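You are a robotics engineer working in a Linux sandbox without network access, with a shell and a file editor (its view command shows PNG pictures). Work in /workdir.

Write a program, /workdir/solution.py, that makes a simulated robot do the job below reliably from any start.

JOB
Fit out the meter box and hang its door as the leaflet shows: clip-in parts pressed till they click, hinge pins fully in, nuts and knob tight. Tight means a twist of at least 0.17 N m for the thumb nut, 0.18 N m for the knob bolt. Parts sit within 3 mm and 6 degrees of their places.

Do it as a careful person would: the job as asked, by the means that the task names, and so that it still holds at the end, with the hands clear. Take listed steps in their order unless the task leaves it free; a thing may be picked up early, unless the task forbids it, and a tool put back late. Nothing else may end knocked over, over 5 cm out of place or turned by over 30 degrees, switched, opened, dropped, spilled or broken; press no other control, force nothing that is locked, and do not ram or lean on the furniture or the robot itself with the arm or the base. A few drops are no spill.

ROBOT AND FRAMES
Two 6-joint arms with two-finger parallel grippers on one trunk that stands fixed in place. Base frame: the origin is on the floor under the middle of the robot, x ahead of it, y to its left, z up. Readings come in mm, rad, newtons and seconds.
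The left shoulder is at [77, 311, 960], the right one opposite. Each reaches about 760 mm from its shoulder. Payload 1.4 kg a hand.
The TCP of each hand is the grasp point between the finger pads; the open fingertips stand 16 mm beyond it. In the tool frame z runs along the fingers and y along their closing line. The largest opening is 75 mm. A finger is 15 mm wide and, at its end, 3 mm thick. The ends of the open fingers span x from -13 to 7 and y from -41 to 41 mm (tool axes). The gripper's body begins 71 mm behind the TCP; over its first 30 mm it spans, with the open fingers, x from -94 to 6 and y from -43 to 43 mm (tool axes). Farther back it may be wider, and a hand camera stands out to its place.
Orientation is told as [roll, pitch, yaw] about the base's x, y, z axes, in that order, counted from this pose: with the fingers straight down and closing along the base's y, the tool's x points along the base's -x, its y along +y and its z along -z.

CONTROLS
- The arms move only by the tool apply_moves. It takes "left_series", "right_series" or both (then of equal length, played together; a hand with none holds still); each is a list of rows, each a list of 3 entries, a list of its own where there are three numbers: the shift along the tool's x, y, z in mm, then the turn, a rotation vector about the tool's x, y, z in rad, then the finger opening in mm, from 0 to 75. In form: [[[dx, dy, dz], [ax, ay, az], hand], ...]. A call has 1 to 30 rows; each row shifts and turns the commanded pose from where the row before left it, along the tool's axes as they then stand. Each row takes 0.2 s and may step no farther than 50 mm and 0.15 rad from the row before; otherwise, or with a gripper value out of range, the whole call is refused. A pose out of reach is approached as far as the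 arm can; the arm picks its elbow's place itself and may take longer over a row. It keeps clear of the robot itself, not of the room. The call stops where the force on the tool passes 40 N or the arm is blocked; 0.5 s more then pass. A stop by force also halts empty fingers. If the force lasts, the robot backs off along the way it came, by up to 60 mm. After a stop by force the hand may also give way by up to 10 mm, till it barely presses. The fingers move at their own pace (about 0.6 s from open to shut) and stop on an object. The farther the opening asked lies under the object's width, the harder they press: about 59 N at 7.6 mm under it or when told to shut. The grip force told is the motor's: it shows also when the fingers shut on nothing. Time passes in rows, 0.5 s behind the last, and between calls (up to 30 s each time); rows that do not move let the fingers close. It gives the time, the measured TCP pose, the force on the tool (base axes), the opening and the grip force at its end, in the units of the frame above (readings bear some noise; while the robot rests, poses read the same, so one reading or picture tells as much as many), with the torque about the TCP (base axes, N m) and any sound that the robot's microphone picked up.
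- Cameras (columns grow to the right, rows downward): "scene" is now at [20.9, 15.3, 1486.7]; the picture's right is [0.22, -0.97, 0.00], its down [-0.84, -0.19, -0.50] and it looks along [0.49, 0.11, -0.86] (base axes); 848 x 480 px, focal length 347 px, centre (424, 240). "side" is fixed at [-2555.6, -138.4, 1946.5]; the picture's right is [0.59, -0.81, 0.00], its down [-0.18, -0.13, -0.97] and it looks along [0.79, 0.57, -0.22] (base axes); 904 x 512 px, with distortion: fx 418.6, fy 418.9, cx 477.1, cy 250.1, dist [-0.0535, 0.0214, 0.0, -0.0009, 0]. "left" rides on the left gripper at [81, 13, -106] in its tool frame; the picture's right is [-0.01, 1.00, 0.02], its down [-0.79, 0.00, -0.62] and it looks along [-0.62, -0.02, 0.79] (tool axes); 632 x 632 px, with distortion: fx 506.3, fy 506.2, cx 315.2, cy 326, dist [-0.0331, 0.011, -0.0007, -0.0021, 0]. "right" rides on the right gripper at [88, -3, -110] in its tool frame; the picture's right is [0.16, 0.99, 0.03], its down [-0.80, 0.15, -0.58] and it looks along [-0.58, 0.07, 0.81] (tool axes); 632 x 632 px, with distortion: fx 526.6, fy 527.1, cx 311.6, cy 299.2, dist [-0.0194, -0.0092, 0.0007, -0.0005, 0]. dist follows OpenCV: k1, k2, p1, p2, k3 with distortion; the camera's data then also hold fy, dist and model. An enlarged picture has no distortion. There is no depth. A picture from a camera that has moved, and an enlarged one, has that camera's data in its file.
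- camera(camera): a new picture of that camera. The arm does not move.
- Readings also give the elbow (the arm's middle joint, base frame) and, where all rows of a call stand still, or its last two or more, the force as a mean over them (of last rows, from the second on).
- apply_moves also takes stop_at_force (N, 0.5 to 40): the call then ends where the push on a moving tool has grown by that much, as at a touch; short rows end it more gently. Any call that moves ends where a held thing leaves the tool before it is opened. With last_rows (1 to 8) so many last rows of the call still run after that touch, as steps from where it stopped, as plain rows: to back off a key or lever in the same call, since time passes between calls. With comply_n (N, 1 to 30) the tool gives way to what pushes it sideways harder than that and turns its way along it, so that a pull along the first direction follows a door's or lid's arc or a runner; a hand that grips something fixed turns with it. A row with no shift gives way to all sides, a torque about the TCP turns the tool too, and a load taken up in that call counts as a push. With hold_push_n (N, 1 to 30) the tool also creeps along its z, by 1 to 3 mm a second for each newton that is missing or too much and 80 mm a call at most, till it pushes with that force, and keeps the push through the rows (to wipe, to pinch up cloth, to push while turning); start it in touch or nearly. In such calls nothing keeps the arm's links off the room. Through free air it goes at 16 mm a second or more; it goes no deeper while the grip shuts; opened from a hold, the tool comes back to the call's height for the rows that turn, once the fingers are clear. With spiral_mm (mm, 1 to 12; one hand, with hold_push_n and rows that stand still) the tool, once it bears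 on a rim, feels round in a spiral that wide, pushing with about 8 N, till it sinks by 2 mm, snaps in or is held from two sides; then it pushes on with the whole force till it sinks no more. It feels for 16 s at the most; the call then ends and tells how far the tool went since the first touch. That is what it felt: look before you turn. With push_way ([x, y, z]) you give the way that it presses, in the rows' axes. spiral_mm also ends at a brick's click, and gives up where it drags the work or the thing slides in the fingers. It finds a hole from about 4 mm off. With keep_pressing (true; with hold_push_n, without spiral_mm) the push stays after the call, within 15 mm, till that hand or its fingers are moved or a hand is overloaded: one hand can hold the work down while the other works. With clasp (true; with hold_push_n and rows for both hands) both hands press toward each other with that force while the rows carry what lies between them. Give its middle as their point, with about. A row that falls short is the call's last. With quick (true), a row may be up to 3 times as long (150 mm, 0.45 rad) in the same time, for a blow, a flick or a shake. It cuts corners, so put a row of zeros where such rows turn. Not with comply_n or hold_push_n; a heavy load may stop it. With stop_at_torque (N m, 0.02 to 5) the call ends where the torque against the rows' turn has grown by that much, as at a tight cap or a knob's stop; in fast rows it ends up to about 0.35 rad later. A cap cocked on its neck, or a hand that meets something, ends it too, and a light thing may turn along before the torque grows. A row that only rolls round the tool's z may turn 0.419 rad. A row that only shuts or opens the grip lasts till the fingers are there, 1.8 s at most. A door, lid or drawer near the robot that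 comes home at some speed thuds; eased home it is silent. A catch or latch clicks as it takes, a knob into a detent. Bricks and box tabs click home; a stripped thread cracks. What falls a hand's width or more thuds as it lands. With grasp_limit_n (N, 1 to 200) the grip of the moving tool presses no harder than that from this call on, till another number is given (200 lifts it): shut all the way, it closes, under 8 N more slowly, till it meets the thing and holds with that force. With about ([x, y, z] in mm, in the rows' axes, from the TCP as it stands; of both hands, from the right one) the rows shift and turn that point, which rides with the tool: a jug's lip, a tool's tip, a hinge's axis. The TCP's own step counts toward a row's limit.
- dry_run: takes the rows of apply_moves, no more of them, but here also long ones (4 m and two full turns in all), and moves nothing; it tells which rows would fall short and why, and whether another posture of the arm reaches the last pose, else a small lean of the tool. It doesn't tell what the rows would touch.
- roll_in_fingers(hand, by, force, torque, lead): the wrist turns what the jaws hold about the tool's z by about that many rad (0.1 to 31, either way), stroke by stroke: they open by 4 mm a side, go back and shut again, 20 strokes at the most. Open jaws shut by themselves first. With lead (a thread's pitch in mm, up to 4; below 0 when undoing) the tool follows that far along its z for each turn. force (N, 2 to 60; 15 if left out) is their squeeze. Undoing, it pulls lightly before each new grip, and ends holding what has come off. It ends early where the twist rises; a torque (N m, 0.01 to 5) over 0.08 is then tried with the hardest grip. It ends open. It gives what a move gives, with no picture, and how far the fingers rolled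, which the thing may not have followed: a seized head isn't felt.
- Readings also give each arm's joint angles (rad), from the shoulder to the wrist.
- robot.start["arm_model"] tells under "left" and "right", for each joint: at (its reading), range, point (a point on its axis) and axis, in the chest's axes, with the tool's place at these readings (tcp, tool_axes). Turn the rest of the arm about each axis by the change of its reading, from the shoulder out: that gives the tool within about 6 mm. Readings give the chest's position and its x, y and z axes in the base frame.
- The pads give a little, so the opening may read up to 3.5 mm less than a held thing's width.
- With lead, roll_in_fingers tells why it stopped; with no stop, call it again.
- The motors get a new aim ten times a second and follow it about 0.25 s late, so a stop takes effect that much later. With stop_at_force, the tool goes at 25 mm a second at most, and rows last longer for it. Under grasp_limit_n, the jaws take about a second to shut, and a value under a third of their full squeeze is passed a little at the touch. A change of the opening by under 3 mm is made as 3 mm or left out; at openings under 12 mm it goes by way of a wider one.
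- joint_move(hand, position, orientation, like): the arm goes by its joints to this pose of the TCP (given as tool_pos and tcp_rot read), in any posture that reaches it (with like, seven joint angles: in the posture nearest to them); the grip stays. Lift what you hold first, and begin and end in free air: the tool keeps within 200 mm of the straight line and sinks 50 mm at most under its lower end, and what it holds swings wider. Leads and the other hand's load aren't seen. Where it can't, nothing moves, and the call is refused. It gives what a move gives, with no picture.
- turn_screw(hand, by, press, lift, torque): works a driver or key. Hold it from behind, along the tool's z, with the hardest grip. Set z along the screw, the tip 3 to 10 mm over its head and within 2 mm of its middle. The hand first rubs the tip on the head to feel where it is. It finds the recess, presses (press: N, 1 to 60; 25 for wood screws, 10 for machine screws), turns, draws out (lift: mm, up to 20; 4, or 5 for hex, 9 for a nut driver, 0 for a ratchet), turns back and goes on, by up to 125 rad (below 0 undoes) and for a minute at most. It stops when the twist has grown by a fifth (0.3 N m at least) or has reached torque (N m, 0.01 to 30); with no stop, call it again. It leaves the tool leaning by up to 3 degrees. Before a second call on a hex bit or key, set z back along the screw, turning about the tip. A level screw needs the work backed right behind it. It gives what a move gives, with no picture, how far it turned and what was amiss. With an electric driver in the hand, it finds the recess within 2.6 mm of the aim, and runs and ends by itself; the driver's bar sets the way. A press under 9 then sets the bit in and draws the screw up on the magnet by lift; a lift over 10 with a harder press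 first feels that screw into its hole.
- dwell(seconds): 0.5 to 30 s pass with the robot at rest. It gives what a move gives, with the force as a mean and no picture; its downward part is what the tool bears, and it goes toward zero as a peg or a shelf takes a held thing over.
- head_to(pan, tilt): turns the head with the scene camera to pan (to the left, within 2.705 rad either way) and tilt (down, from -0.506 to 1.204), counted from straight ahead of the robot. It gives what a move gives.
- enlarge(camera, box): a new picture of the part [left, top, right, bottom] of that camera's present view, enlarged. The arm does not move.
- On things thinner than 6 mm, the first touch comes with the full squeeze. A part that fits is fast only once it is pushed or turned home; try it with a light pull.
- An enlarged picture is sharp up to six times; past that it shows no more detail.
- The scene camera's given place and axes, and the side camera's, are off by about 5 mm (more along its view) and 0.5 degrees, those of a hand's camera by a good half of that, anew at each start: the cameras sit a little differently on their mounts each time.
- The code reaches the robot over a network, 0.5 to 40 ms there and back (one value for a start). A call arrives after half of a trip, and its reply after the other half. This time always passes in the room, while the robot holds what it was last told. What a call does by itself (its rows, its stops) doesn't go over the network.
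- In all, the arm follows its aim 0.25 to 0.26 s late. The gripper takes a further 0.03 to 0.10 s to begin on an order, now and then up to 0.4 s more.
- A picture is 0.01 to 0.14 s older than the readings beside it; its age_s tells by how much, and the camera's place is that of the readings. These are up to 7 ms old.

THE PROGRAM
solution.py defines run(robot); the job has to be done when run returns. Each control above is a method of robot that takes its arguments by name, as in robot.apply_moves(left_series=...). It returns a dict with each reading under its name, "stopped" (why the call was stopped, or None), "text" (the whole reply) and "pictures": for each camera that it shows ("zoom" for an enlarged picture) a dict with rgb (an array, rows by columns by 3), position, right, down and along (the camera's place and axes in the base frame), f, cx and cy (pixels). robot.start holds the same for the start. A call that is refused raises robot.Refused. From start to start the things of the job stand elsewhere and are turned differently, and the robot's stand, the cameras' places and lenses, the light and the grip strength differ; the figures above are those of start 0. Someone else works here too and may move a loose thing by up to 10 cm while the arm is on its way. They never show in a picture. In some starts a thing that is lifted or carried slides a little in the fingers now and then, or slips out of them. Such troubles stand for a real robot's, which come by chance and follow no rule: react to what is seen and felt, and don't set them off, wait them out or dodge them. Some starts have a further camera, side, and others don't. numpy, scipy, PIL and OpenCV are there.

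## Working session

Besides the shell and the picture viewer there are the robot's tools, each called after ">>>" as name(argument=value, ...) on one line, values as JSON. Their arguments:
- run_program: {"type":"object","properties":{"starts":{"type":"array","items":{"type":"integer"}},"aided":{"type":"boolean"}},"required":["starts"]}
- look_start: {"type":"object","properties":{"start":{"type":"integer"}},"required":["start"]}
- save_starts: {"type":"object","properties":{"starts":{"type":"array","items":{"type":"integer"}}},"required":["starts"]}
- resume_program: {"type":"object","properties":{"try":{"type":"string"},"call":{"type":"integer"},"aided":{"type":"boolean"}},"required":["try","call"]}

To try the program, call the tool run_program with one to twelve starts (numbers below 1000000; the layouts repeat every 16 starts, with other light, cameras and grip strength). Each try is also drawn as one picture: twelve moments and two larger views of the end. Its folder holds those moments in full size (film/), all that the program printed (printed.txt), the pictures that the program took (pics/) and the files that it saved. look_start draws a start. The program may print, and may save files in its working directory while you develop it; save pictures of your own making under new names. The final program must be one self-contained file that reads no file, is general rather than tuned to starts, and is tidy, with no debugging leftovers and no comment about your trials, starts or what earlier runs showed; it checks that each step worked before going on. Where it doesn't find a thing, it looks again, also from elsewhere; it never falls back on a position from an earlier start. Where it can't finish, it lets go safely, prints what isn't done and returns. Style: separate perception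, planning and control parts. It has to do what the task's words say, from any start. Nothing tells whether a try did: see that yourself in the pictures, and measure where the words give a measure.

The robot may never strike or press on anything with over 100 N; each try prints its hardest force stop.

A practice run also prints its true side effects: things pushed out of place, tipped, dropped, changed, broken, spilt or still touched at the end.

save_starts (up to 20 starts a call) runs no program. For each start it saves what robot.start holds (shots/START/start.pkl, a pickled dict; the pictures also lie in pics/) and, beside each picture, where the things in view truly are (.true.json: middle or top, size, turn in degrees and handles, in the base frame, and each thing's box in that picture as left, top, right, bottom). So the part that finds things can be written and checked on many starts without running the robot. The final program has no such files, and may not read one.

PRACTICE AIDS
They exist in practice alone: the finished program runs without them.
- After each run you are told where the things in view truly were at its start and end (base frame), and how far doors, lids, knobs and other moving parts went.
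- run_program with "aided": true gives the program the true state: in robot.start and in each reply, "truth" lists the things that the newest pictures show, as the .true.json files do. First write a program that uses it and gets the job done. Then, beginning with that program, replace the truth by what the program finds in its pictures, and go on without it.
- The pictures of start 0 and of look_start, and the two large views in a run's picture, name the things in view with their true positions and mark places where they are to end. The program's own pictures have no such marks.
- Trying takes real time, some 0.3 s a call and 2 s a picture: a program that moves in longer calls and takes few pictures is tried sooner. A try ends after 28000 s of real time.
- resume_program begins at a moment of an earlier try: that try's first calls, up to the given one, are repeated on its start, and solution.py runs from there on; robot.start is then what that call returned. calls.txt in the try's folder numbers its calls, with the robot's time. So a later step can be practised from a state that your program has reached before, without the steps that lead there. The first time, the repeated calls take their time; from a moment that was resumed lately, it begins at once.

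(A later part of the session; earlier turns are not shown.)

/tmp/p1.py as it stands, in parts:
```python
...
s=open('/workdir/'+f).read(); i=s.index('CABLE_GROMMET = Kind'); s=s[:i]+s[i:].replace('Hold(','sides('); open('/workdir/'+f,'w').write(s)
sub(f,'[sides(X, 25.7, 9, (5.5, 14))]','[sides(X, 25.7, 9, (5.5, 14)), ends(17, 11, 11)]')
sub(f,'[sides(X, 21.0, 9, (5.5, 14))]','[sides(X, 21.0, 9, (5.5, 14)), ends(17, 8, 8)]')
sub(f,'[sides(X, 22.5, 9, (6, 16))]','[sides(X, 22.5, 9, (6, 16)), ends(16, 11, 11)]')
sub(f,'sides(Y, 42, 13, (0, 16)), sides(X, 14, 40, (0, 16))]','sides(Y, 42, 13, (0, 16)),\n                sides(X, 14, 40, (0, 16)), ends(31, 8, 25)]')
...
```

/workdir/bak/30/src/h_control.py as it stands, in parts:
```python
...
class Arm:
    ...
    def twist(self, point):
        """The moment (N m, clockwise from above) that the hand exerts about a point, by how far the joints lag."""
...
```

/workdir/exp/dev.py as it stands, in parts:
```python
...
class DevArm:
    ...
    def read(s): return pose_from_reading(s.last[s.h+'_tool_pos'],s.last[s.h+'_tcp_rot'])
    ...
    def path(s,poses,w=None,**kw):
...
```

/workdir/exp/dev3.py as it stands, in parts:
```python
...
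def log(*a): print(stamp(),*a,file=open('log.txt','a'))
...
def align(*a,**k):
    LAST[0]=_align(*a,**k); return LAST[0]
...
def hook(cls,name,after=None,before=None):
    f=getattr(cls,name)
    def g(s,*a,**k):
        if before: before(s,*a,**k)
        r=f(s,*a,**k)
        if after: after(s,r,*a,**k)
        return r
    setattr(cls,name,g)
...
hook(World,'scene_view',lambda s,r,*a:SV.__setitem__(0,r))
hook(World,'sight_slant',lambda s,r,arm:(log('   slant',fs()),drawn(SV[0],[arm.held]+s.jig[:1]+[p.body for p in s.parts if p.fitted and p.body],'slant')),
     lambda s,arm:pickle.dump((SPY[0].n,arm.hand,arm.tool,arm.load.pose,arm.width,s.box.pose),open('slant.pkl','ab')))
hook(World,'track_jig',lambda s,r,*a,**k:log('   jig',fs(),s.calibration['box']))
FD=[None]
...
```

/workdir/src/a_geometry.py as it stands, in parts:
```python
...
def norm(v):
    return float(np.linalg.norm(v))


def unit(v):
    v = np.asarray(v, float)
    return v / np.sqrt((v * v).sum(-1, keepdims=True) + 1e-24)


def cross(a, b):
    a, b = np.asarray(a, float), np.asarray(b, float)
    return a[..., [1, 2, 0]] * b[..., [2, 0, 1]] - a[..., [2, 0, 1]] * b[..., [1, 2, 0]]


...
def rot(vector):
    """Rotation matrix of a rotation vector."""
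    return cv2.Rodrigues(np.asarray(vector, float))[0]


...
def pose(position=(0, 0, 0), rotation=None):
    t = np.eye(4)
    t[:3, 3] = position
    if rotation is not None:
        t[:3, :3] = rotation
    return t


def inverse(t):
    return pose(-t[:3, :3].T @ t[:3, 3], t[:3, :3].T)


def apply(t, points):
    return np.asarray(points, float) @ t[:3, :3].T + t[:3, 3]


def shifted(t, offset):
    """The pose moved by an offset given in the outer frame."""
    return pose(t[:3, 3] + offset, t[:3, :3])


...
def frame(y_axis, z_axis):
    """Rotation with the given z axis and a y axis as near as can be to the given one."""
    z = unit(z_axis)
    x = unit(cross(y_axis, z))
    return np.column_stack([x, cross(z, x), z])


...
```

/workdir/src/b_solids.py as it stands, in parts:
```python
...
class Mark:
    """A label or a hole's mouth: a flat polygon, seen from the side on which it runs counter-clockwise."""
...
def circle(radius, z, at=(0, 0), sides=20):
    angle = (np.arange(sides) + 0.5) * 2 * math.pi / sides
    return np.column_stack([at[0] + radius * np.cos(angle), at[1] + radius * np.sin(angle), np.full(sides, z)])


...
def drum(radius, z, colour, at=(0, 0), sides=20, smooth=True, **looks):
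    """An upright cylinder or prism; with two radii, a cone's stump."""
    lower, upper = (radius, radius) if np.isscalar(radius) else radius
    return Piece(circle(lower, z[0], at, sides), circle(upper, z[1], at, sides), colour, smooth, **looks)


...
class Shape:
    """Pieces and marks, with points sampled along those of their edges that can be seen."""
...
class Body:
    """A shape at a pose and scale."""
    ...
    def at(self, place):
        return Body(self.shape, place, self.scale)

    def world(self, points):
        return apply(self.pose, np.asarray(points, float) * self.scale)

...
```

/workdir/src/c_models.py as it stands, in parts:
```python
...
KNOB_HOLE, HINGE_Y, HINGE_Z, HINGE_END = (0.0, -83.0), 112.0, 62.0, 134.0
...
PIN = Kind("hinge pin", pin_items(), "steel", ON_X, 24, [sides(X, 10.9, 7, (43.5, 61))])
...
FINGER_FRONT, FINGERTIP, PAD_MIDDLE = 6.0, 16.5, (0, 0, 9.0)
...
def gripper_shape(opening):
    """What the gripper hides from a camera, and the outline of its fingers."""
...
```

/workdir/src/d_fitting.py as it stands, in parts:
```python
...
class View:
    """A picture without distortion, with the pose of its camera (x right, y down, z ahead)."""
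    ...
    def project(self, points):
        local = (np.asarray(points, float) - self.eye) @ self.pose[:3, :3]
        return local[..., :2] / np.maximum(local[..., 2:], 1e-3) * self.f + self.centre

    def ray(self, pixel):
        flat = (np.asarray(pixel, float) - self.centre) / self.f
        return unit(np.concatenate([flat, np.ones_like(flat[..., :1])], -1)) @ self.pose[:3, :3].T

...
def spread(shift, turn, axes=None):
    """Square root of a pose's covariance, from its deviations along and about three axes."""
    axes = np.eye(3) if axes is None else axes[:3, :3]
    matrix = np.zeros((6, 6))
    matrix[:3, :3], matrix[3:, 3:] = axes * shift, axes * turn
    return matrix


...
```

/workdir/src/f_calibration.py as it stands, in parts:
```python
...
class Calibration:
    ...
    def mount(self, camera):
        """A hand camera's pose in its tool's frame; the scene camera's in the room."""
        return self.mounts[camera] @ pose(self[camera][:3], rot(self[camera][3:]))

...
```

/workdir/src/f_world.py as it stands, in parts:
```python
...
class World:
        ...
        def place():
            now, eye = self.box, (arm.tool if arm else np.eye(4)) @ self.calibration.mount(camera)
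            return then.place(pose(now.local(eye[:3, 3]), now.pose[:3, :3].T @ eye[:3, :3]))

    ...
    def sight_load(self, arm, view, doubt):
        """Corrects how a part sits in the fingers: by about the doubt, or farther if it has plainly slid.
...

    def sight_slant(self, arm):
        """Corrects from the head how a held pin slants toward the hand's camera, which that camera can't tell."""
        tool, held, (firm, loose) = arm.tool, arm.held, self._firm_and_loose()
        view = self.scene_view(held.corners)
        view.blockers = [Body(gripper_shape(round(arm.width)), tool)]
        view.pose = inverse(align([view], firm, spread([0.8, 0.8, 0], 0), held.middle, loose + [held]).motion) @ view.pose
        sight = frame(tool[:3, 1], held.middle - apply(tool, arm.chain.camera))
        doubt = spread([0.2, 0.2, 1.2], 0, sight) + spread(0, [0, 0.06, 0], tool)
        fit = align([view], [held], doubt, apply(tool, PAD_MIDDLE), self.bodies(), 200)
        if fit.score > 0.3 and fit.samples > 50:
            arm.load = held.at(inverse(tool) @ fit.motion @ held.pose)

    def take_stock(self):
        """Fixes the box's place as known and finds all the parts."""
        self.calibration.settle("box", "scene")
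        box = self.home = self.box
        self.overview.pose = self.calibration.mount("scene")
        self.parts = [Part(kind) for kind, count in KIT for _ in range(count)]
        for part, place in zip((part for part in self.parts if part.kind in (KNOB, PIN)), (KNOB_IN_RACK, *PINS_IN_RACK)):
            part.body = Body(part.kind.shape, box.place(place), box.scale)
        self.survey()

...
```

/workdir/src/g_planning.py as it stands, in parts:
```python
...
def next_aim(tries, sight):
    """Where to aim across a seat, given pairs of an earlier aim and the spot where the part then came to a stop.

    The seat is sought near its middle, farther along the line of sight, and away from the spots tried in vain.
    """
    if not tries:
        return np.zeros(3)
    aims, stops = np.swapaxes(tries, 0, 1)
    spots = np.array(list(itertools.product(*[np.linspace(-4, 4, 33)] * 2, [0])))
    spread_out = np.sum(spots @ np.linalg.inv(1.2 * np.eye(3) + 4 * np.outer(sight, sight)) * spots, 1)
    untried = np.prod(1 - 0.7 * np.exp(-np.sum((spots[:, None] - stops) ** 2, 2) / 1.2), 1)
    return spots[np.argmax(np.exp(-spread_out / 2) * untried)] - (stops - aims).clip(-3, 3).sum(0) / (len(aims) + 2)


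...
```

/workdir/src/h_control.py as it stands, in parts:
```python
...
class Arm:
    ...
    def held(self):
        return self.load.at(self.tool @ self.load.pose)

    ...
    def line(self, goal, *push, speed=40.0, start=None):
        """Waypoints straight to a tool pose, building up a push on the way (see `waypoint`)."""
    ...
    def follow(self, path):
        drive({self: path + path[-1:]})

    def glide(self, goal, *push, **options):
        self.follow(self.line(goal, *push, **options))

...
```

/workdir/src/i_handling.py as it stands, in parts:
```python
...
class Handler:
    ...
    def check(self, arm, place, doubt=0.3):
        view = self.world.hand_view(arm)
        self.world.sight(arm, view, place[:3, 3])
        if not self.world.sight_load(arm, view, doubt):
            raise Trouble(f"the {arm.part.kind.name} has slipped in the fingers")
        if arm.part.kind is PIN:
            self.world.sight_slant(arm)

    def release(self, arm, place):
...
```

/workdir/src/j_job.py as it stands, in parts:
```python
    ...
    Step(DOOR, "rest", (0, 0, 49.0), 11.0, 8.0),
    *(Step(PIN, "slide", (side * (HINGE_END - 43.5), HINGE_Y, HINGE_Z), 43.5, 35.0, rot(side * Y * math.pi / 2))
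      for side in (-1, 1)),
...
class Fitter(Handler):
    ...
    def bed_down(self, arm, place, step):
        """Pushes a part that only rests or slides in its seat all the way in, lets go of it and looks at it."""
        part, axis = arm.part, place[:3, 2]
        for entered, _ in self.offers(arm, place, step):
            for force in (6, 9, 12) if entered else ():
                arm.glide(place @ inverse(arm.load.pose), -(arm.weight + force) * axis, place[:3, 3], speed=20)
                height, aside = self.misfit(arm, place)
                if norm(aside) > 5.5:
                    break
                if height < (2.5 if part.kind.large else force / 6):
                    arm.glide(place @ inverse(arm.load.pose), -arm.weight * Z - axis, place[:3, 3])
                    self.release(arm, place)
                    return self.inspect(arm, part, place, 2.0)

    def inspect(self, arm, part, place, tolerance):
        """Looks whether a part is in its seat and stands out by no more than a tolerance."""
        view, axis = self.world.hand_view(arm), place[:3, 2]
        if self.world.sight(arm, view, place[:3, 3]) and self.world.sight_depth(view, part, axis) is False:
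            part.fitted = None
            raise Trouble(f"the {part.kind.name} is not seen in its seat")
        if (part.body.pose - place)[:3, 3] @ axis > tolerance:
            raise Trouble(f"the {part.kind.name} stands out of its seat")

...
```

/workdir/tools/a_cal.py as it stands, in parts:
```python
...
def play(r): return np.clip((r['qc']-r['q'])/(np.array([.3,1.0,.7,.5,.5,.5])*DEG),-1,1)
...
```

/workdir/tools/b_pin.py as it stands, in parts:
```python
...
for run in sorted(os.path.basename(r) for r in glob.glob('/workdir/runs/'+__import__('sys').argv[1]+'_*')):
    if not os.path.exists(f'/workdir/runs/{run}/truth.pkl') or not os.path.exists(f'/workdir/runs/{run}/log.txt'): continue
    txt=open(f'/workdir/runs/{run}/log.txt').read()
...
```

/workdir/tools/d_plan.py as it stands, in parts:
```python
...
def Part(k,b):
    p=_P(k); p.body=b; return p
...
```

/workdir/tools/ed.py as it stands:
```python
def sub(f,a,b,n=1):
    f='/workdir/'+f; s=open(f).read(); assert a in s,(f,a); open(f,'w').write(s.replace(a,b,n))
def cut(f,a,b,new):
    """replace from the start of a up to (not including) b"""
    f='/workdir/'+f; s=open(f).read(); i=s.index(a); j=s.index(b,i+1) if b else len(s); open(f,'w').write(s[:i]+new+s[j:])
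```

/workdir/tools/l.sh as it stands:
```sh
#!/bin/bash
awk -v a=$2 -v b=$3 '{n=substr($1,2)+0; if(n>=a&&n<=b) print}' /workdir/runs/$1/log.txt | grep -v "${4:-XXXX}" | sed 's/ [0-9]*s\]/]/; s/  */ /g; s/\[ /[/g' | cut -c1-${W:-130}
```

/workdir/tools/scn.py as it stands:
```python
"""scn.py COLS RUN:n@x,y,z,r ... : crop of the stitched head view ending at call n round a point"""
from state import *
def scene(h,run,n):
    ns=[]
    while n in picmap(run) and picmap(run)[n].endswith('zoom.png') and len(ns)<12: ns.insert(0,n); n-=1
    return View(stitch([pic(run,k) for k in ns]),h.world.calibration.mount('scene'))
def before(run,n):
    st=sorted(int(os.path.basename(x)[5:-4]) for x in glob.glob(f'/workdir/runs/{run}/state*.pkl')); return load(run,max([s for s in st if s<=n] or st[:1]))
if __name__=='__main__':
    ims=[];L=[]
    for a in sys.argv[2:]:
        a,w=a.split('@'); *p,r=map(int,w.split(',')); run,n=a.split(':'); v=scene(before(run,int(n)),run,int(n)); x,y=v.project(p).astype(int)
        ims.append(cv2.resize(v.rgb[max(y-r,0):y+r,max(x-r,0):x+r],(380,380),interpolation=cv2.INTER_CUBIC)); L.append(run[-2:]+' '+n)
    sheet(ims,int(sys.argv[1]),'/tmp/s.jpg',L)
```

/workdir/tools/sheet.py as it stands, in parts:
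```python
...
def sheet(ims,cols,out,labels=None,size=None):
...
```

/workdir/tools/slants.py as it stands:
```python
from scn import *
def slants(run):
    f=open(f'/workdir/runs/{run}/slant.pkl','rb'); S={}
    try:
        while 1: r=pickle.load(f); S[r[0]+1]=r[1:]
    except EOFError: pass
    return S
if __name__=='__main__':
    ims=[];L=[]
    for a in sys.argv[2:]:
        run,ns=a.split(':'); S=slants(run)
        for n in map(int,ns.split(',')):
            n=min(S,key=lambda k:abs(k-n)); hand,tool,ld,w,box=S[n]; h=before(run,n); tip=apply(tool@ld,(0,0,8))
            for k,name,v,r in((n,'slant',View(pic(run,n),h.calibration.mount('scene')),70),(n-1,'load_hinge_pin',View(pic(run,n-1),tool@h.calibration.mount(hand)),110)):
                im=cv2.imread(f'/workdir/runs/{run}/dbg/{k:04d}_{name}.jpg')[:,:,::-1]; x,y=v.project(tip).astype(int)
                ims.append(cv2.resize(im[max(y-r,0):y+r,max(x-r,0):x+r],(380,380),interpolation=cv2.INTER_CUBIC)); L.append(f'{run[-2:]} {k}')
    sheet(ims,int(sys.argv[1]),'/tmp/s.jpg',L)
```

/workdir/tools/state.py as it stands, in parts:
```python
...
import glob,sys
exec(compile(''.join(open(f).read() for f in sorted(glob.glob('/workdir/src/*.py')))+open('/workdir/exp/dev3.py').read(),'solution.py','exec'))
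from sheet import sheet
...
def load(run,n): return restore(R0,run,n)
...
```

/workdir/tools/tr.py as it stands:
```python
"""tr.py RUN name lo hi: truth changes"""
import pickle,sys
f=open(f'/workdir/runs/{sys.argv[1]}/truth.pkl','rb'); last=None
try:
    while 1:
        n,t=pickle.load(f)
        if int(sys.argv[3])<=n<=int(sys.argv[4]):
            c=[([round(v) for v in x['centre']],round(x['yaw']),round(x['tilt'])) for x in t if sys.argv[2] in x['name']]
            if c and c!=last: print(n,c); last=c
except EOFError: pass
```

```bash
cd /workdir/tools && export OMP_NUM_THREADS=1 && cat > b_pin2.py <<'E'
from slants import *
for run in sorted(os.path.basename(r) for r in glob.glob('/workdir/runs/047_*')):
    S=slants(run); txt=open(f'/workdir/runs/{run}/log.txt').read()
    picks=[int(m[1]) for m in re.finditer(r'\[(\d+) \d+s\] pick hinge',txt)]
    mis={int(m[1]):float(m[2]) for m in re.finditer(r'\[(\d+) \d+s\]\s+misfit \[? *([-\d.]+)',txt)}
    for p,q in zip(picks,picks[1:]+[9999]):
        ns=[n for n in S if p<n<q]
        if not any(n in mis for n in ns): continue
        h=before(run,p); s=h.world.box.scale; ld0=S[ns[0]][2]
        hand,tool,ld,w,box=S[ns[-1]]
        R=box[:3,:3]; ty=tool[:3,1]@R; d=unit(cross(X,ty)); d*=np.sign(d[2]); e=cross(d,X)
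        print(run,p,hand,'roll',round(math.degrees(math.atan2(-d[1],d[2]))),'pin in tool',(-ld0[:3,2]).round(2))
        out=[]
        for n in ns:
            if n not in mis: continue
            hand,tool,ld,w,box=S[n]; T=inverse(box)@tool@ld0
            side=np.sign(T[0,3]); t=(side*HINGE_END*s-T[0,3])/T[0,2]; t=max(t,0)
            o=T[:3,3]+t*T[:3,2]-np.array([0,HINGE_Y,HINGE_Z])*s
            out.append(f'{mis[n]:.0f}:({o@e:.1f},{o@d:.1f})')
        print('    ',' '.join(out))
E
python b_pin2.py
```

```text
047_start20 255 left roll 45 pin in tool [0.92 0.   0.38]
     26:(0.4,0.9) 1:(0.0,-0.2) 0:(0.1,0.3)
047_start20 305 right roll -1 pin in tool [-0.71 -0.    0.71]
     41:(-1.2,2.9) 28:(-4.2,-4.3) -0:(-3.9,-4.4)
047_start20 367 left roll 31 pin in tool [ 0.86 -0.    0.51]
     41:(-0.9,-1.0) 25:(0.6,1.3) -0:(0.4,0.3)
047_start20 599 right roll 60 pin in tool [0.92 0.   0.38]
     40:(1.0,3.6) 40:(-3.3,4.6) 40:(-1.2,5.3) 40:(-1.5,2.7) 17:(-2.1,14.8) 16:(-2.1,16.1) 41:(-2.0,3.3) 41:(-0.5,4.4) 41:(2.0,2.6) 40:(1.8,2.2) 7:(-0.1,18.2) 4:(-4.2,18.6) 42:(-2.2,3.1) 42:(2.3,0.1)
047_start20 722 right roll -2 pin in tool [0.92 0.   0.38]
     26:(-4.3,-2.3) 2:(-4.4,-0.9) 1:(-4.3,-1.0)
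047_start23 240 left roll 0 pin in tool [0.78 0.   0.62]
     26:(-0.3,0.3) 0:(-0.4,1.1)
047_start23 290 right roll 0 pin in tool [0.92 0.   0.39]
     39:(0.7,-0.4) 40:(-0.0,2.0) 40:(-0.6,-1.0) 40:(-1.9,-1.8) 7:(-7.0,8.5) 41:(-2.2,-1.3) 40:(-1.8,-3.6) 40:(-0.2,0.5) 4:(-5.8,14.9) 41:(-0.3,0.8) -0:(-6.2,17.9) 40:(1.3,0.5) 40:(-1.4,1.0) 40:(-0.8,-0.0)
047_start23 419 right roll 59 pin in tool [ 0.99 -0.    0.14]
     40:(-5.0,-2.6) 41:(-3.2,-0.6) 40:(-2.6,3.1) 11:(-3.1,10.6) 10:(1.6,3.7) 39:(-0.4,-2.9) 39:(-2.0,-3.0) 39:(-2.2,-3.3) 39:(1.8,-3.9) 39:(-0.9,-3.3) 2:(-3.7,11.3) 40:(-3.6,-4.4) 40:(-2.7,-2.6) 3:(-4.7,13.5)
047_start23 540 right roll -1 pin in tool [ 0.96 -0.    0.27]
     41:(-1.4,-2.5) 21:(0.4,0.8) 2:(0.7,0.3) 2:(0.6,0.1) 2:(0.6,0.0)
047_start23 601 left roll 0 pin in tool [ 0.86 -0.    0.51]
     36:(0.5,0.0) 39:(-1.7,-4.3) 39:(1.8,-8.2) 39:(-0.2,-2.1) 28:(-4.1,-3.6) 22:(0.2,2.5) -1:(0.7,0.5)
047_start23 677 right roll 0 pin in tool [0.79 0.   0.61]
     39:(-0.9,2.3) 19:(-3.5,8.4) -27:(-6.9,10.9) 40:(0.4,1.7) 40:(-1.8,-0.0) 40:(-1.5,1.5) 40:(-1.4,1.1) 8:(-4.3,15.9) 41:(0.7,3.1) 41:(-1.0,3.2) 41:(0.9,4.0) 30:(0.5,3.2) 28:(0.9,1.9) 0:(0.2,-0.5)
047_start30 203 left roll 30 pin in tool [0.7  0.   0.71]
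     27:(-0.2,2.6) 0:(0.2,-0.4)
047_start30 254 right roll 15 pin in tool [-0.7  -0.    0.71]
     42:(-2.7,-7.2) 42:(-1.0,-5.8) 42:(-2.3,-4.5) 24:(-5.5,-2.1) 2:(-5.6,-2.9) 43:(-1.8,0.5) 42:(-1.2,-2.8) 42:(0.2,-3.1) 42:(-0.0,-1.3) 42:(0.9,-1.2) 28:(0.5,3.6) -1:(0.3,-0.1)
047_start32 191 left roll 15 pin in tool [0.7  0.   0.72]
     40:(1.9,1.3) 39:(-1.2,1.6) 40:(-1.7,3.1) 40:(0.8,2.6) 40:(0.5,2.3) 40:(0.4,2.1) 21:(-0.3,2.6) 0:(-0.5,2.7)
047_start32 276 right roll 60 pin in tool [0.86 0.   0.5 ]
     41:(-3.8,-1.1) 28:(-0.3,4.1) 1:(0.1,3.1)
047_start32 380 left roll 0 pin in tool [ 0.92 -0.    0.39]
     23:(-0.6,4.8) -0:(-0.0,3.3)
```

```bash
cd /workdir/tools && export OMP_NUM_THREADS=1 && W=100 ./l.sh 047_start23 280 345 | head -70; python tr.py 047_start23 hinge 280 345 | tail -30
```

```text
[282] jig 0.65 n970 [-0.2 -0.8 0. ] [0. 0. -0.] [462.19 -1.46 759.14 -1.57 0.93]
[285] sight 0.68 n71 [-0.5 1.6 -3. ] [0.4 0.6 -0.1]
[285] part hinge pin 0.47 n131 [-0.2 -1. -0.4] [-0.6 1.7 0. ]
[285] part fuse carrier 0.53 n248 [0.6 -1.8 0.6] [1.3 1.9 -1.8]
[285] part earth grommet 0.75 n92 [-0.3 -0.5 1.4] [-1.8 -1.2 0.3]
[286] home [-1.3 -0.4 0.4]
[287] sight 0.61 n38 [0.5 -0.4 0. ] [0. 0. -0.1]
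[287] part hinge pin 0.45 n131 [-0.3 0.2 -0. ] [-0.6 1.9 -0.1]
[290] load 0.42 n111 [-0.8 -0.4 -1.5] [-0. 0. -0.4] w 8.6
[290] pick hinge pin right 10.1 reads 8.6 lean 23 grip 58.8 tip [-0.2 0.8 49.3] plan [0. 0. 48.5]
[293] sight 0.91 n15 [3.2 -0.2 1.5] [0. -0.5 -0.1]
[293] load 0.38 n111 [0. -0.3 -2.5] [-0.1 -0. -0.1] w 8.6
[294] slant 0.26 n118 [0. -0. -0.3] [0.5 -0. -0. ]
[294] off [20.7 -1.2 -3.3] [-0.6 0.2 -0.3] lean 23
[296] sight 0.61 n98 [-1. -0.1 4.6] [0.9 -0.1 0. ]
[296] load 0.41 n112 [0. -0.2 -1.3] [-0.1 -0. -0.1] w 8.6
[297] slant 0.26 n118 [0. -0. -0.3] [-1. -0. -0.]
[297] off [46.2 3.2 -3. ] [0.4 -0.8 0.3] lean 22
[299] sight 0.64 n150 [0.1 1.4 -1. ] [0.1 0.3 0.2]
[299] load 0.38 n104 [-0.1 -0. -0.5] [-0. -0. -0.3] w 8.6
[300] slant 0.34 n108 [0. -0. -1.3] [0.8 -0. 0. ]
[300] off [39.3 0.8 -1. ] [0.1 0.7 -0.5] lean 23
[300] misfit 39.4 [-0.9 -1.2]
[302] sight 0.77 n69 [0.8 -0.3 -0.6] [-0. -0.1 0. ]
[302] load 0.37 n111 [0. -0.5 -1.4] [-0.1 -0. -0.1] w 8.6
[303] slant 0.32 n126 [0. -0. -1.9] [1. -0. -0.]
[303] off [49.1 -2. -4.3] [-0.6 1.3 -0.1] lean 23
[305] sight 0.60 n152 [1.2 0.8 -0.2] [0.1 -0. 0.1]
[305] load 0.36 n111 [0. -0.8 -0.9] [-0. -0. -0.1] w 8.6
[306] slant 0.32 n111 [-0. 0. 0.7] [-1.3 0. 0. ]
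[306] off [40.1 0.1 -0. ] [-0.2 -1.6 -0.1] lean 21
[306] misfit 40.2 [0.7 0.3]
[308] sight 0.70 n78 [-0. 0.4 -0.5] [-0. 0. 0.1]
[308] load 0.38 n111 [-0. -0.5 -1.2] [-0. -0. -0.2] w 8.6
[309] slant 0.34 n125 [-0. -0. 0.1] [-0.5 0. 0. ]
[309] off [49.4 -0. -2. ] [-0.5 -1. -0.3] lean 22
[311] sight 0.62 n151 [-0.5 0.3 -0.2] [0.1 0.1 0.2]
[311] load 0.34 n106 [-0.3 0.4 0.9] [-0.1 -0. -0.1] w 8.6
[312] slant 0.28 n108 [-0. 0. 0.5] [-0.2 0. -0. ]
[312] off [40.4 -0.4 -3.4] [0.1 -0.6 -0.4] lean 22
[312] misfit 40.5 [-3. -1.]
[314] sight 0.63 n115 [0.6 -0.1 0.5] [0.1 0. 0. ]
[314] load 0.36 n111 [-0. -0.2 -0.8] [-0. -0. -0.2] w 8.6
[315] slant 0.30 n126 [0. 0. 0.1] [-0. -0. 0.]
[315] off [46.9 -0.9 -2.3] [-0.2 -0.6 0.1] lean 22
[317] sight 0.62 n154 [-0. 0.9 0.3] [0.1 0.1 0.1]
[317] load 0.38 n106 [-0.1 0.2 -0.4] [-0.1 -0. -0.2] w 8.6
[318] slant 0.34 n111 [0. -0. -1.5] [2.4 -0. -0. ]
[318] off [40. -1.8 -3.5] [-0.5 2.1 -0.6] lean 23
[318] misfit 40.2 [-4.9 -0.5]
[320] sight 0.62 n130 [0.4 0.3 1. ] [0.2 -0. 0.1]
[320] load 0.36 n111 [-0. -0.7 -0.7] [-0. -0. -0.1] w 8.6
[321] slant 0.32 n127 [-0. 0. 0.2] [-0.5 -0. 0. ]
[321] off [45.6 -2. -0. ] [-0.1 -0.3 0.2] lean 21
[323] sight 0.67 n155 [0.2 0.4 0.3] [0. 0.1 0.1]
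[323] load 0.36 n113 [0. 0.4 -1.7] [-0.1 -0. -0.1] w 8.6
[324] slant 0.29 n127 [-0. -0. 0.2] [3.1 0.1 -0. ]
[324] off [6.6 -7.7 7.8] [-0.6 3.9 1.8] lean 25
[324] misfit 6.8 [1.6 8.9]
[326] sight 0.60 n118 [0.7 -0.7 0.3] [0.1 -0. -0. ]
[326] load 0.41 n120 [0. -0.6 -2.2] [-0. -0. 0.] w 8.6
[327] slant 0.29 n125 [-0. 0.1 1.1] [-1.2 -0. 0. ]
[327] off [47.3 -2.1 -1. ] [-0.6 0.2 0.1] lean 21
[329] sight 0.60 n154 [-0.2 0.4 -0.3] [0. 0.1 0.1]
[329] load 0.36 n110 [-0.1 0. -0.5] [-0. -0. -0.1] w 8.6
[330] slant 0.29 n114 [0. -0.1 -1.5] [3.3 -0. -0. ]
[330] off [40.8 -2.1 -3.2] [-0.7 -0.2 -0.4] lean 21
[330] misfit 40.9 [-3.8 0.4]
[332] sight 0.62 n104 [0.5 0. 1. ] [0.1 -0.1 0. ]
[332] load 0.37 n111 [-0. -0.2 -1. ] [-0. -0. -0.1] w 8.6
280 [([329, 66, 754], -120, 90), ([574, 111, 818], 170, 91)]
288 [([328, 65, 754], -120, 90), ([574, 111, 818], 170, 91)]
289 [([327, 66, 781], -120, 90), ([574, 111, 818], 170, 91)]
291 [([400, -59, 856], 138, 70), ([574, 111, 818], 170, 91)]
292 [([572, -175, 816], -1, 91), ([574, 111, 818], 170, 91)]
295 [([576, -162, 819], 0, 90), ([574, 111, 818], 170, 91)]
298 [([574, -154, 821], -2, 91), ([573, 113, 818], 170, 91)]
301 [([571, -163, 818], -1, 90), ([573, 113, 818], 170, 91)]
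304 [([573, -154, 823], 1, 89), ([573, 113, 818], 170, 91)]
307 [([573, -163, 821], 0, 90), ([573, 113, 818], 170, 91)]
310 [([573, -154, 819], -1, 90), ([573, 113, 818], 170, 91)]
313 [([572, -160, 820], 0, 90), ([573, 113, 818], 170, 91)]
316 [([571, -154, 818], -1, 91), ([573, 113, 818], 170, 91)]
319 [([571, -159, 822], 2, 89), ([573, 113, 818], 170, 91)]
322 [([566, -120, 829], -1, 93), ([573, 113, 818], 170, 91)]
325 [([571, -160, 822], 1, 90), ([573, 113, 818], 170, 91)]
328 [([571, -154, 820], 0, 90), ([573, 113, 818], 170, 91)]
331 [([572, -161, 820], 1, 89), ([573, 113, 818], 170, 91)]
334 [([571, -154, 818], 0, 90), ([573, 113, 818], 170, 91)]
337 [([571, -159, 824], 2, 88), ([573, 113, 818], 170, 91)]
340 [([573, -154, 822], 1, 89), ([573, 113, 818], 170, 91)]
343 [([575, -163, 827], 2, 88), ([573, 113, 818], 170, 91)]
```

```bash
cd /workdir/tools && export OMP_NUM_THREADS=1 && cat > raw_pin.py <<'E'
from slants import *
ims=[];L=[]
for a in sys.argv[2:]:
    run,ns=a.split(':'); S=slants(run)
    for n in map(int,ns.split(',')):
        n=min(S,key=lambda k:abs(k-n)); hand,tool,ld,w,box=S[n]; h=before(run,n); s=h.world.box.scale
        side=np.sign((inverse(box)@tool)[0,3]); m=apply(box,np.array([side*HINGE_END,HINGE_Y,HINGE_Z])*s)
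        for k,v,r in((n,View(pic(run,n),h.calibration.mount('scene')),45),(n-1,View(pic(run,n-1),tool@h.calibration.mount(hand)),65)):
            x,y=v.project(m).astype(int)
            ims.append(cv2.resize(v.rgb[max(y-r,0):y+r,max(x-r,0):x+r],(380,380),interpolation=cv2.INTER_CUBIC)); L.append(f'{run[-2:]} {k}')
sheet(ims,int(sys.argv[1]),'/tmp/s.jpg',L)
E
python raw_pin.py 4 047_start23:300,306,312,342 047_start20:734,324
```

```text
(no output)
```

View /tmp/s.jpg

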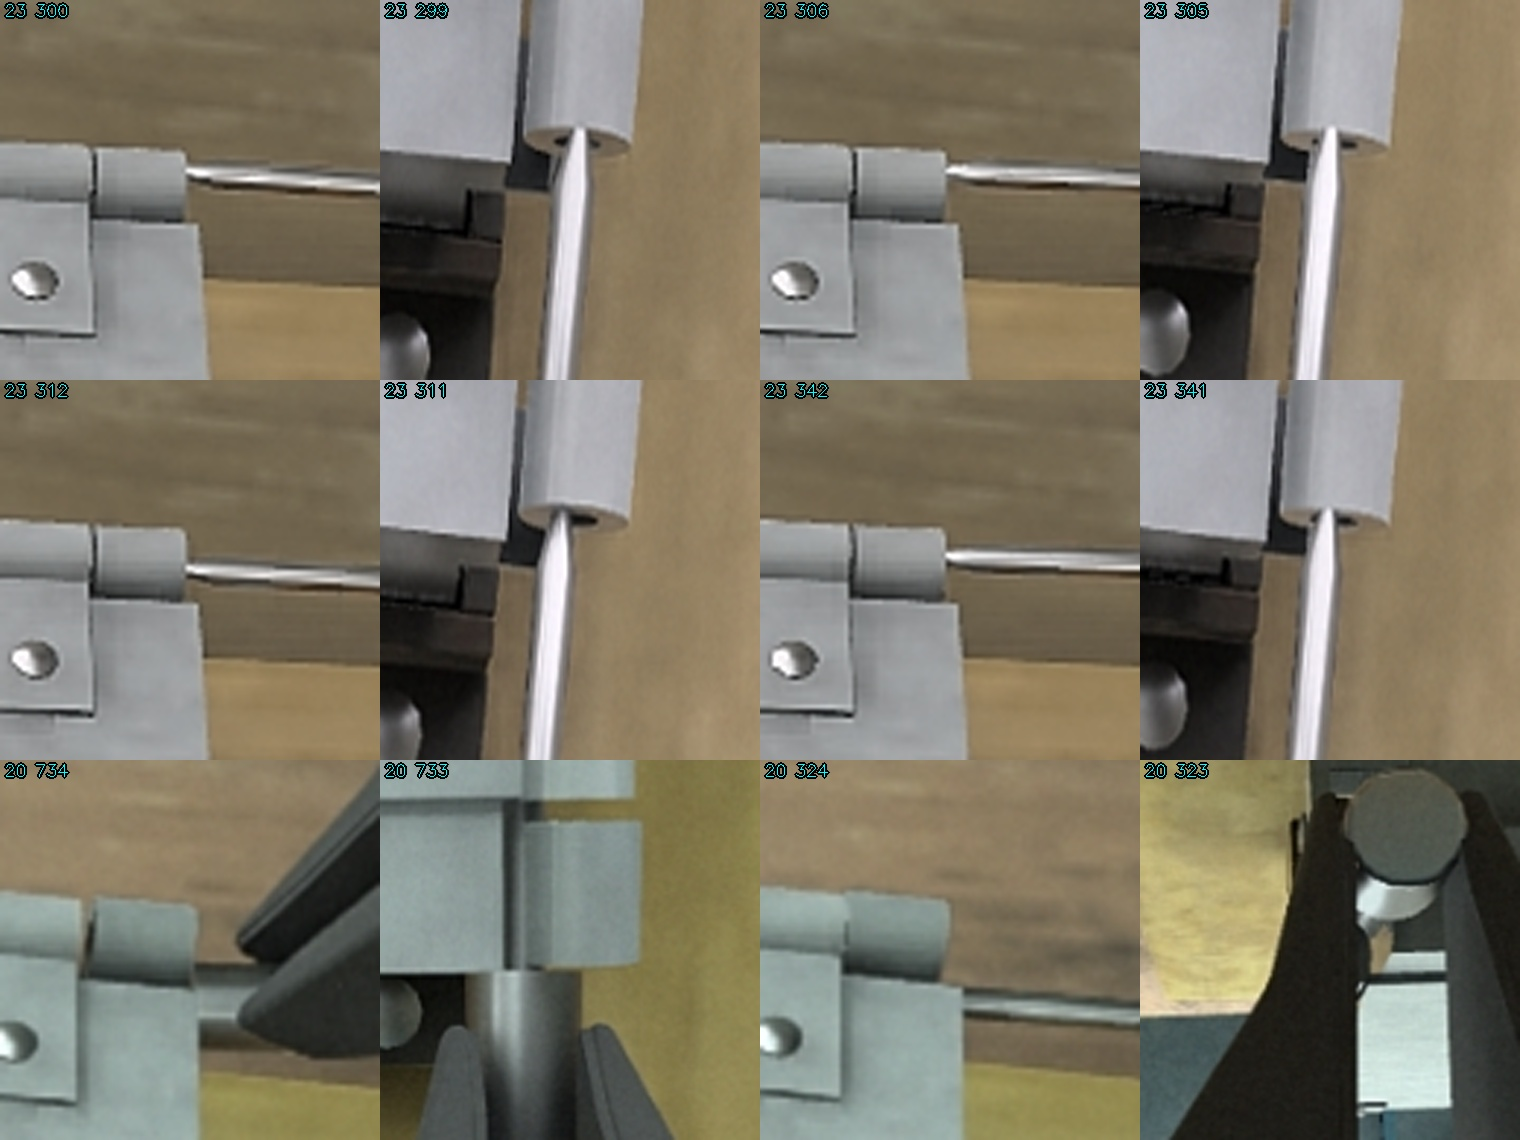

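```bash
cd /workdir/tools && export OMP_NUM_THREADS=1 && cat > b_pin3.py <<'E'
from slants import *
import types
TIP=Shape([drum((0.4, 2.0), (0, 4.5), "steel", sides=12), drum(2.0, (4.5, 43.5), "steel", sides=12,weight=0.15)],0.5)
KN=Shape([drum(5.25,(31.5,43.5),'steel',sides=16),Mark(circle(2.3,43.5),'hole')],0.7)
def truths(run):
    f=open(f'/workdir/runs/{run}/truth.pkl','rb'); T={}
    try:
        while 1: n,t=pickle.load(f); T[n]=t
    except EOFError: pass
    return T
def cases():
  for run in sorted(os.path.basename(r) for r in glob.glob('/workdir/runs/047_*')):
    S=slants(run); txt=open(f'/workdir/runs/{run}/log.txt').read(); TR=truths(run)
    picks=[int(m[1]) for m in re.finditer(r'\[(\d+) \d+s\] pick hinge',txt)]
    mis={int(m[1]):float(m[2]) for m in re.finditer(r'\[(\d+) \d+s\]\s+misfit \[? *([-\d.]+)',txt)}
    for p,q in zip(picks,picks[1:]+[9999]):
        ns=[n for n in S if p<n<q]
        if any(n in mis and mis[n]>33 for n in ns): yield run,p,ns,S,mis,TR
if __name__=='__main__':
  for run,p,ns,S,mis,TR in cases():
        h=before(run,p); w=h.world; s=w.box.scale; ld=S[ns[0]][2]
        print(run,p,S[ns[0]][0],'pin in tool',(-ld[:3,2]).round(2))
        for pp in w.parts:
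            if pp.kind is PIN and not pp.fitted: pp.body=None
        arm=types.SimpleNamespace(part=Part(PIN),load=Body(PIN.shape,ld,s),pinched=apply(inverse(ld),PAD_MIDDLE))
        for n in ns:
            hand,tool,_,wd,box=S[n]; w.calibration.box=w.box.at(box)
            v=View(pic(run,n-1),tool@h.calibration.mount(hand)); v.blockers=[Body(gripper_shape(round(wd)),tool)]
            arm.tool=tool; arm.held=arm.load.at(tool@arm.load.pose); w.sight_load(arm,v,1.0 if n==ns[0] else 0.3); held=arm.load.at(tool@arm.load.pose)
            if n not in mis: continue
            side=np.sign((inverse(box)@tool)[0,3]); place=w.box.place(pose((side*(HINGE_END-43.5),HINGE_Y,HINGE_Z),rot(side*Y*math.pi/2)))
            ax=place[:3,2]; m=place[:3,3]+43.5*s*ax; d=unit(cross(ax,tool[:3,1])); d*=np.sign(d[2]); e=cross(d,box[:3,0]); B=np.array([ax,e,d])
            tip=held.pose[:3,3]; ray=unit(tip-v.eye)
            t=min((x for x in TR[n-1] if 'hinge' in x['name']),key=lambda x:norm(np.subtract(x['centre'],held.middle)))
            tt=np.array(t['centre'])
            if mis[n]<33: print('   in ',n,round(mis[n]),(B@(held.world((0,0,43.5-mis[n]))-m)).round(1),'truth',t['centre'],t['yaw'],t['tilt']); continue
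            hit=tip+ray*((m-tip)@ax)/(ray@ax)
            lev=spread([1,1,0],0,frame(Y,ray)); f1=align([v],[Body(TIP,held.pose,s)],lev); f2=align([v],[Body(KN,place,s)],lev,None,[held])
            pt=apply(inverse(f2.motion)@f1.motion,tip); hit2=pt+ray*((m-pt)@ax)/(ray@ax)
            print('  ',n,'ang',round(math.degrees(math.asin(-ray@ax))),'est',(B@(tip-m)).round(1),'B',(B@(hit-m))[1:].round(1),'loc',(B@(hit2-m))[1:].round(1),f'tip {f1.score:.2f} {f1.twist[:3]@ax:.1f} kn {f2.score:.2f} {f2.twist[:3]@ax:.1f}','truth',t['centre'],t['yaw'],t['tilt'])
E
python b_pin3.py | sed 's/  */ /g; s/\[ /[/g' | awk '/^047/{c=0} {c++; if(c<=6 || $1=="in") print}'
```

```text
047_start20 305 right pin in tool [-0.71 -0. 0.71]Traceback (most recent call last):
  File "/workdir/tools/b_pin3.py", line 29, in <module>
    arm.tool=tool; arm.held=arm.load.at(tool@arm.load.pose); w.sight_load(arm,v,1.0 if n==ns[0] else 0.3); held=arm.load.at(tool@arm.load.pose)
                                                             ~~~~~~~~~~~~^^^^^^^^^^^^^^^^^^^^^^^^^^^^^^^^
  File "solution.py", line 2767, in g
  File "solution.py", line 2777, in _load
AttributeError: 'types.SimpleNamespace' object has no attribute 'width'
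```

```bash
cd /workdir/tools && export OMP_NUM_THREADS=1 && sed -i 's/SimpleNamespace(part=/SimpleNamespace(width=9,part=/' b_pin3.py && python b_pin3.py | sed 's/  */ /g; s/\[ /[/g' | awk '/^047/{c=0} {c++; if(c<=5 || ($1=="in" && $3>15 && $3<31)) print}'
```

```text
047_start20 305 right pin in tool [-0.71 -0. 0.71]
 318 ang 80 est [-0.5 -1.2 2.9] B [-1.1 3. ] loc [-2.3 1.9] tip 0.28 0.1 kn 0.47 -0.1 truth [584.0, -199.0, 835.0] -2.0 90
 in 324 28 [1.5 -4.3 -4.2] truth [583.0, -185.0, 829.0] 2.0 89
 in 327 0 [0.8 -3.9 -4.4] truth [585.0, -157.0, 828.0] 4.0 88
047_start20 367 left pin in tool [0.86 -0. 0.51]
 376 ang 16 est [-1.5 -0.9 -1. ] B [-1.3 4.4] loc [-1.4 1.8] tip 0.35 0.1 kn 0.42 -0.6 truth [605.0, 122.0, 833.0] 178.0 91
 in 382 25 [0.6 0.4 1.4] truth [606.0, 106.0, 834.0] 175.0 88
 in 385 0 [-0.1 0.2 0.3] truth [604.0, 80.0, 834.0] 177.0 90
047_start20 599 right pin in tool [0.92 0. 0.38]
 608 ang 12 est [-2.1 1. 3.8] B [0.1 13.7] loc [0.2 13.3] tip 0.73 0.1 kn 0.00 0.0 truth [586.0, -198.0, 834.0] 180.0 92
 614 ang 12 est [-2.9 -3.3 4.8] B [-4.5 18.5] loc [-4.3 16.7] tip 0.72 0.4 kn 0.00 0.0 truth [583.0, -197.0, 831.0] 180.0 92
 620 ang 12 est [-2.1 -1.1 5.4] B [-2.1 15.5] loc [-2. 15.] tip 0.72 0.1 kn 0.00 0.0 truth [583.0, -198.0, 833.0] 179.0 92
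 626 ang 12 est [-2.2 -1.4 2.9] B [-2.4 13.5] loc [-2.4 13.6] tip 0.69 -0.0 kn 0.00 0.0 truth [585.0, -198.0, 831.0] 179.0 92
 in 632 17 [0. -2. 14.8] truth [575.0, -172.0, 838.0] -177.0 93
 in 638 16 [-0.1 -1.9 16.1] truth [574.0, -171.0, 839.0] -175.0 94
047_start23 290 right pin in tool [0.92 0. 0.39]
 300 ang 11 est [-1. 0.8 -0.5] B [0.4 5. ] loc [0.4 -0.6] tip 0.32 0.5 kn 0.47 -0.5 truth [574.0, -154.0, 821.0] -2.0 91
 306 ang 9 est [-0.7 0. 1.9] B [-0.3 6.3] loc [-0.1 -1.5] tip 0.32 0.7 kn 0.42 -0.5 truth [573.0, -154.0, 823.0] 1.0 89
 312 ang 10 est [-0.5 -0.6 -1. ] B [-0.8 1.7] loc [-0.5 -5.3] tip 0.30 0.9 kn 0.49 -0.3 truth [573.0, -154.0, 819.0] -1.0 90
 318 ang 10 est [-0.5 -1.9 -1.9] B [-2.1 1. ] loc [-2.3 -3.5] tip 0.29 0.3 kn 0.47 -0.4 truth [571.0, -154.0, 818.0] -1.0 91
047_start23 419 right pin in tool [0.99 -0. 0.14]
 429 ang -5 est [-0.6 -5. -2.7] B [-4.5 -9.3] loc [-3.8 -19.2] tip 0.31 -1.0 kn 0.33 -0.2 truth [573.0, -154.0, 812.0] -179.0 90
 435 ang -4 est [-0.7 -3.1 -0.6] B [-2.5 -9. ] loc [-5.1 7.1] tip 0.28 1.0 kn 0.61 -0.2 truth [573.0, -154.0, 814.0] -177.0 90
 441 ang 0 est [-0.4 -2.5 3.1] B [-16.1 200. ] loc [-6.3 51.8] tip 0.31 0.3 kn 0.43 0.0 truth [571.0, -154.0, 816.0] -159.0 93
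 in 447 11 [1. -2.9 10.4] truth [563.0, -125.0, 820.0] -146.0 95
047_start23 540 right pin in tool [0.96 -0. 0.27]
 549 ang 4 est [0.3 -1. -2.5] B [-0.7 -6.4] loc [-1.5 0.4] tip 0.38 -0.1 kn 0.56 0.4 truth [572.0, -154.0, 814.0] -3.0 92
 in 555 21 [0.9 0.4 0.8] truth [574.0, -134.0, 818.0] 0.0 90
 in 558 2 [-0.6 0.6 0.3] truth [574.0, -114.0, 818.0] 1.0 89
 in 561 2 [-0.5 0.6 0.1] truth [574.0, -114.0, 818.0] 0.0 89
047_start23 601 left pin in tool [0.86 -0. 0.51]
 610 ang 16 est [-4.6 0.6 -0.1] B [-0.8 16.1] loc [-1.1 17.2] tip 0.27 -1.1 kn 0.53 -0.8 truth [573.0, 148.0, 819.0] -177.0 89
 616 ang 16 est [-1.5 -1.4 -4.3] B [-1.8 0.8] loc [-2.4 -2. ] tip 0.34 -0.1 kn 0.57 -0.8 truth [571.0, 151.0, 814.0] -177.0 89
 622 ang 11 est [-1.2 1.8 -8.4] B [1.3 -2.1] loc [0.8 -3.5] tip 0.38 -0.5 kn 0.56 -0.8 truth [575.0, 151.0, 812.0] -165.0 84
 628 ang 12 est [-1.2 -0.3 -2.2] B [-0.7 3.7] loc [-1.1 0.7] tip 0.37 -0.2 kn 0.53 -0.8 truth [573.0, 151.0, 818.0] -166.0 85
 in 634 28 [0.6 -3.9 -3.5] truth [569.0, 139.0, 815.0] -166.0 85
 in 640 22 [1.7 0.2 2.5] truth [573.0, 135.0, 818.0] -179.0 90
047_start23 677 right pin in tool [0.79 0. 0.61]
 686 ang 27 est [-0.9 -0.8 2.3] B [-0.9 4.1] loc [-1.5 3. ] tip 0.29 0.5 kn 0.54 0.1 truth [572.0, -154.0, 820.0] -4.0 94
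 in 692 19 [2.1 -3.2 8.2] truth [570.0, -133.0, 827.0] -2.0 93
 in 695 -27 [-1.7 -6.8 10.9] truth [565.0, -86.0, 832.0] -2.0 94
 701 ang 24 est [-0. 0.7 1.6] B [0.7 1.7] loc [-0. 0.6] tip 0.29 0.6 kn 0.54 0.2 truth [574.0, -154.0, 820.0] -1.0 91
 in 749 30 [0.9 0.8 3.2] truth [574.0, -142.0, 820.0] 6.0 84
 in 752 28 [0.9 1.1 1.9] truth [574.0, -140.0, 819.0] 3.0 85
047_start30 254 right pin in tool [-0.7 -0. 0.71]
 266 ang 78 est [0.3 -2.5 -7.3] B [-2.5 -7.4] loc [-1.1 -7.8] tip 0.20 0.1 kn 0.41 0.0 truth [629.0, -186.0, 816.0] 171.0 87
 272 ang 78 est [0.2 -0.4 -6. ] B [-0.4 -6.1] loc [0.6 -6.2] tip 0.10 0.0 kn 0.22 0.0 truth [630.0, -186.0, 817.0] 172.0 87
 278 ang 79 est [-0.7 -2.2 -4.7] B [-2.2 -4.6] loc [-2.1 -5. ] tip 0.14 0.1 kn 0.30 0.0 truth [629.0, -185.0, 818.0] 172.0 87
 in 284 24 [0.2 -5.4 -2.3] truth [627.0, -165.0, 818.0] 174.0 87
 in 323 28 [0.7 0.9 3.5] truth [631.0, -171.0, 824.0] 169.0 85
047_start32 191 left pin in tool [0.7 0. 0.72]
 200 ang 30 est [-0.8 2. 1.2] B [1.9 2.6] loc [2. 3.5] tip 0.28 -0.6 kn 0.49 -0.2 truth [580.0, 239.0, 827.0] 176.0 93
 206 ang 30 est [-0.8 -1. 1.5] B [-1. 3.] loc [-1.1 4.4] tip 0.20 -0.9 kn 0.49 -0.3 truth [578.0, 238.0, 827.0] 176.0 93
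 212 ang 30 est [-0.8 -1.5 2.9] B [-1.6 4.2] loc [-1.7 4.9] tip 0.24 -0.6 kn 0.49 -0.3 truth [577.0, 238.0, 828.0] 174.0 93
 218 ang 30 est [-0.6 0.9 2.4] B [0.9 3.4] loc [0.9 4.1] tip 0.27 -0.6 kn 0.44 -0.3 truth [580.0, 239.0, 828.0] 174.0 94
 in 236 21 [1.3 -0. 2.3] truth [581.0, 218.0, 827.0] -174.0 89
047_start32 276 right pin in tool [0.86 0. 0.5 ]
 287 ang 14 est [-0.2 -3.7 -1.2] B [-3.7 -0.3] loc [-4.4 0.9] tip 0.41 -0.3 kn 0.31 -0.0 truth [602.0, -70.0, 822.0] -175.0 90
 in 293 28 [1.7 -0.2 4. ] truth [601.0, -58.0, 827.0] -176.0 90
 in 296 1 [-0.3 -0.1 3.1] truth [599.0, -29.0, 827.0] -177.0 89
```

```bash
cd /workdir && cat > /tmp/e1.py <<'E'
from tools.ed import *
cut('src/f_world.py','    def sight_slant(self, arm):','    def take_stock(self):','')
sub('src/i_handling.py','''        if arm.part.kind is PIN:
            self.world.sight_slant(arm)
''','')
sub('src/j_job.py','43.5, 35.0, rot','43.5, 39.5, rot')
sub('src/j_job.py','''                if norm(aside) > 5.5:
                    break
                if height < (2.5 if part.kind.large else force / 6):
''','''                home = height < (2.5 if part.kind.large else force / 6)
                if norm(aside) > 5.5 or home and step.fastening == "slide" and self.play(arm, place) > 4.5:
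                    break
                if home:
''')
sub('src/j_job.py','''    def inspect(self, arm''','''    def play(self, arm, place):
        """Feels how far a pin can be moved across its bore: one that has slid along the hinge's outside is free."""
        axis, tool = place[:3, 2], arm.tool
        way, ends = unit(cross(axis, tool[:3, 1])), []
        for shift in (8, -8):
            arm.glide(shifted(tool, shift * way + 3 * axis))
            ends.append(apply(arm.tool, PAD_MIDDLE) @ way)
        path = arm.line(tool)
        arm.follow(path + arm.line(tool, -6 * axis, place[:3, 3], start=path[-1]))
        return ends[0] - ends[1]

    def inspect(self, arm''')
sub('src/g_planning.py','np.linspace(-4, 4, 33)','np.linspace(-5, 5, 41)')
cut('exp/dev3.py',"hook(World,'sight_slant'","hook(World,'track_jig'","hook(Fitter,'play',lambda s,r,*a:log('  play',round(r,1)))\n")
E
cat tools/ed.py; PYTHONPATH=. python /tmp/e1.py; grep -n "take_stock" -B4 src/f_world.py | head -20; grep -n "'play'" -A1 exp/dev3.py | cut -c1-150
```

```text
def sub(f,a,b,n=1):
    f='/workdir/'+f; s=open(f).read(); assert a in s,(f,a); open(f,'w').write(s.replace(a,b,n))
def cut(f,a,b,new):
    """replace from the start of a up to (not including) b"""
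    f='/workdir/'+f; s=open(f).read(); i=s.index(a); j=s.index(b,i+1) if b else len(s); open(f,'w').write(s[:i]+new+s[j:])
195-            aside = apply(place, arm.pinched)[1]
196-            arm.load = held.at(shifted(place, (np.clip(aside, -1, 1) - aside) * Y))
197-        return fit.score > least or near.samples <= 40
198-
199:    def take_stock(self):
55:hook(Fitter,'play',lambda s,r,*a:log('  play',round(r,1)))
56-hook(World,'track_jig',lambda s,r,*a,**k:log('   jig',fs(),s.calibration['box']))
```

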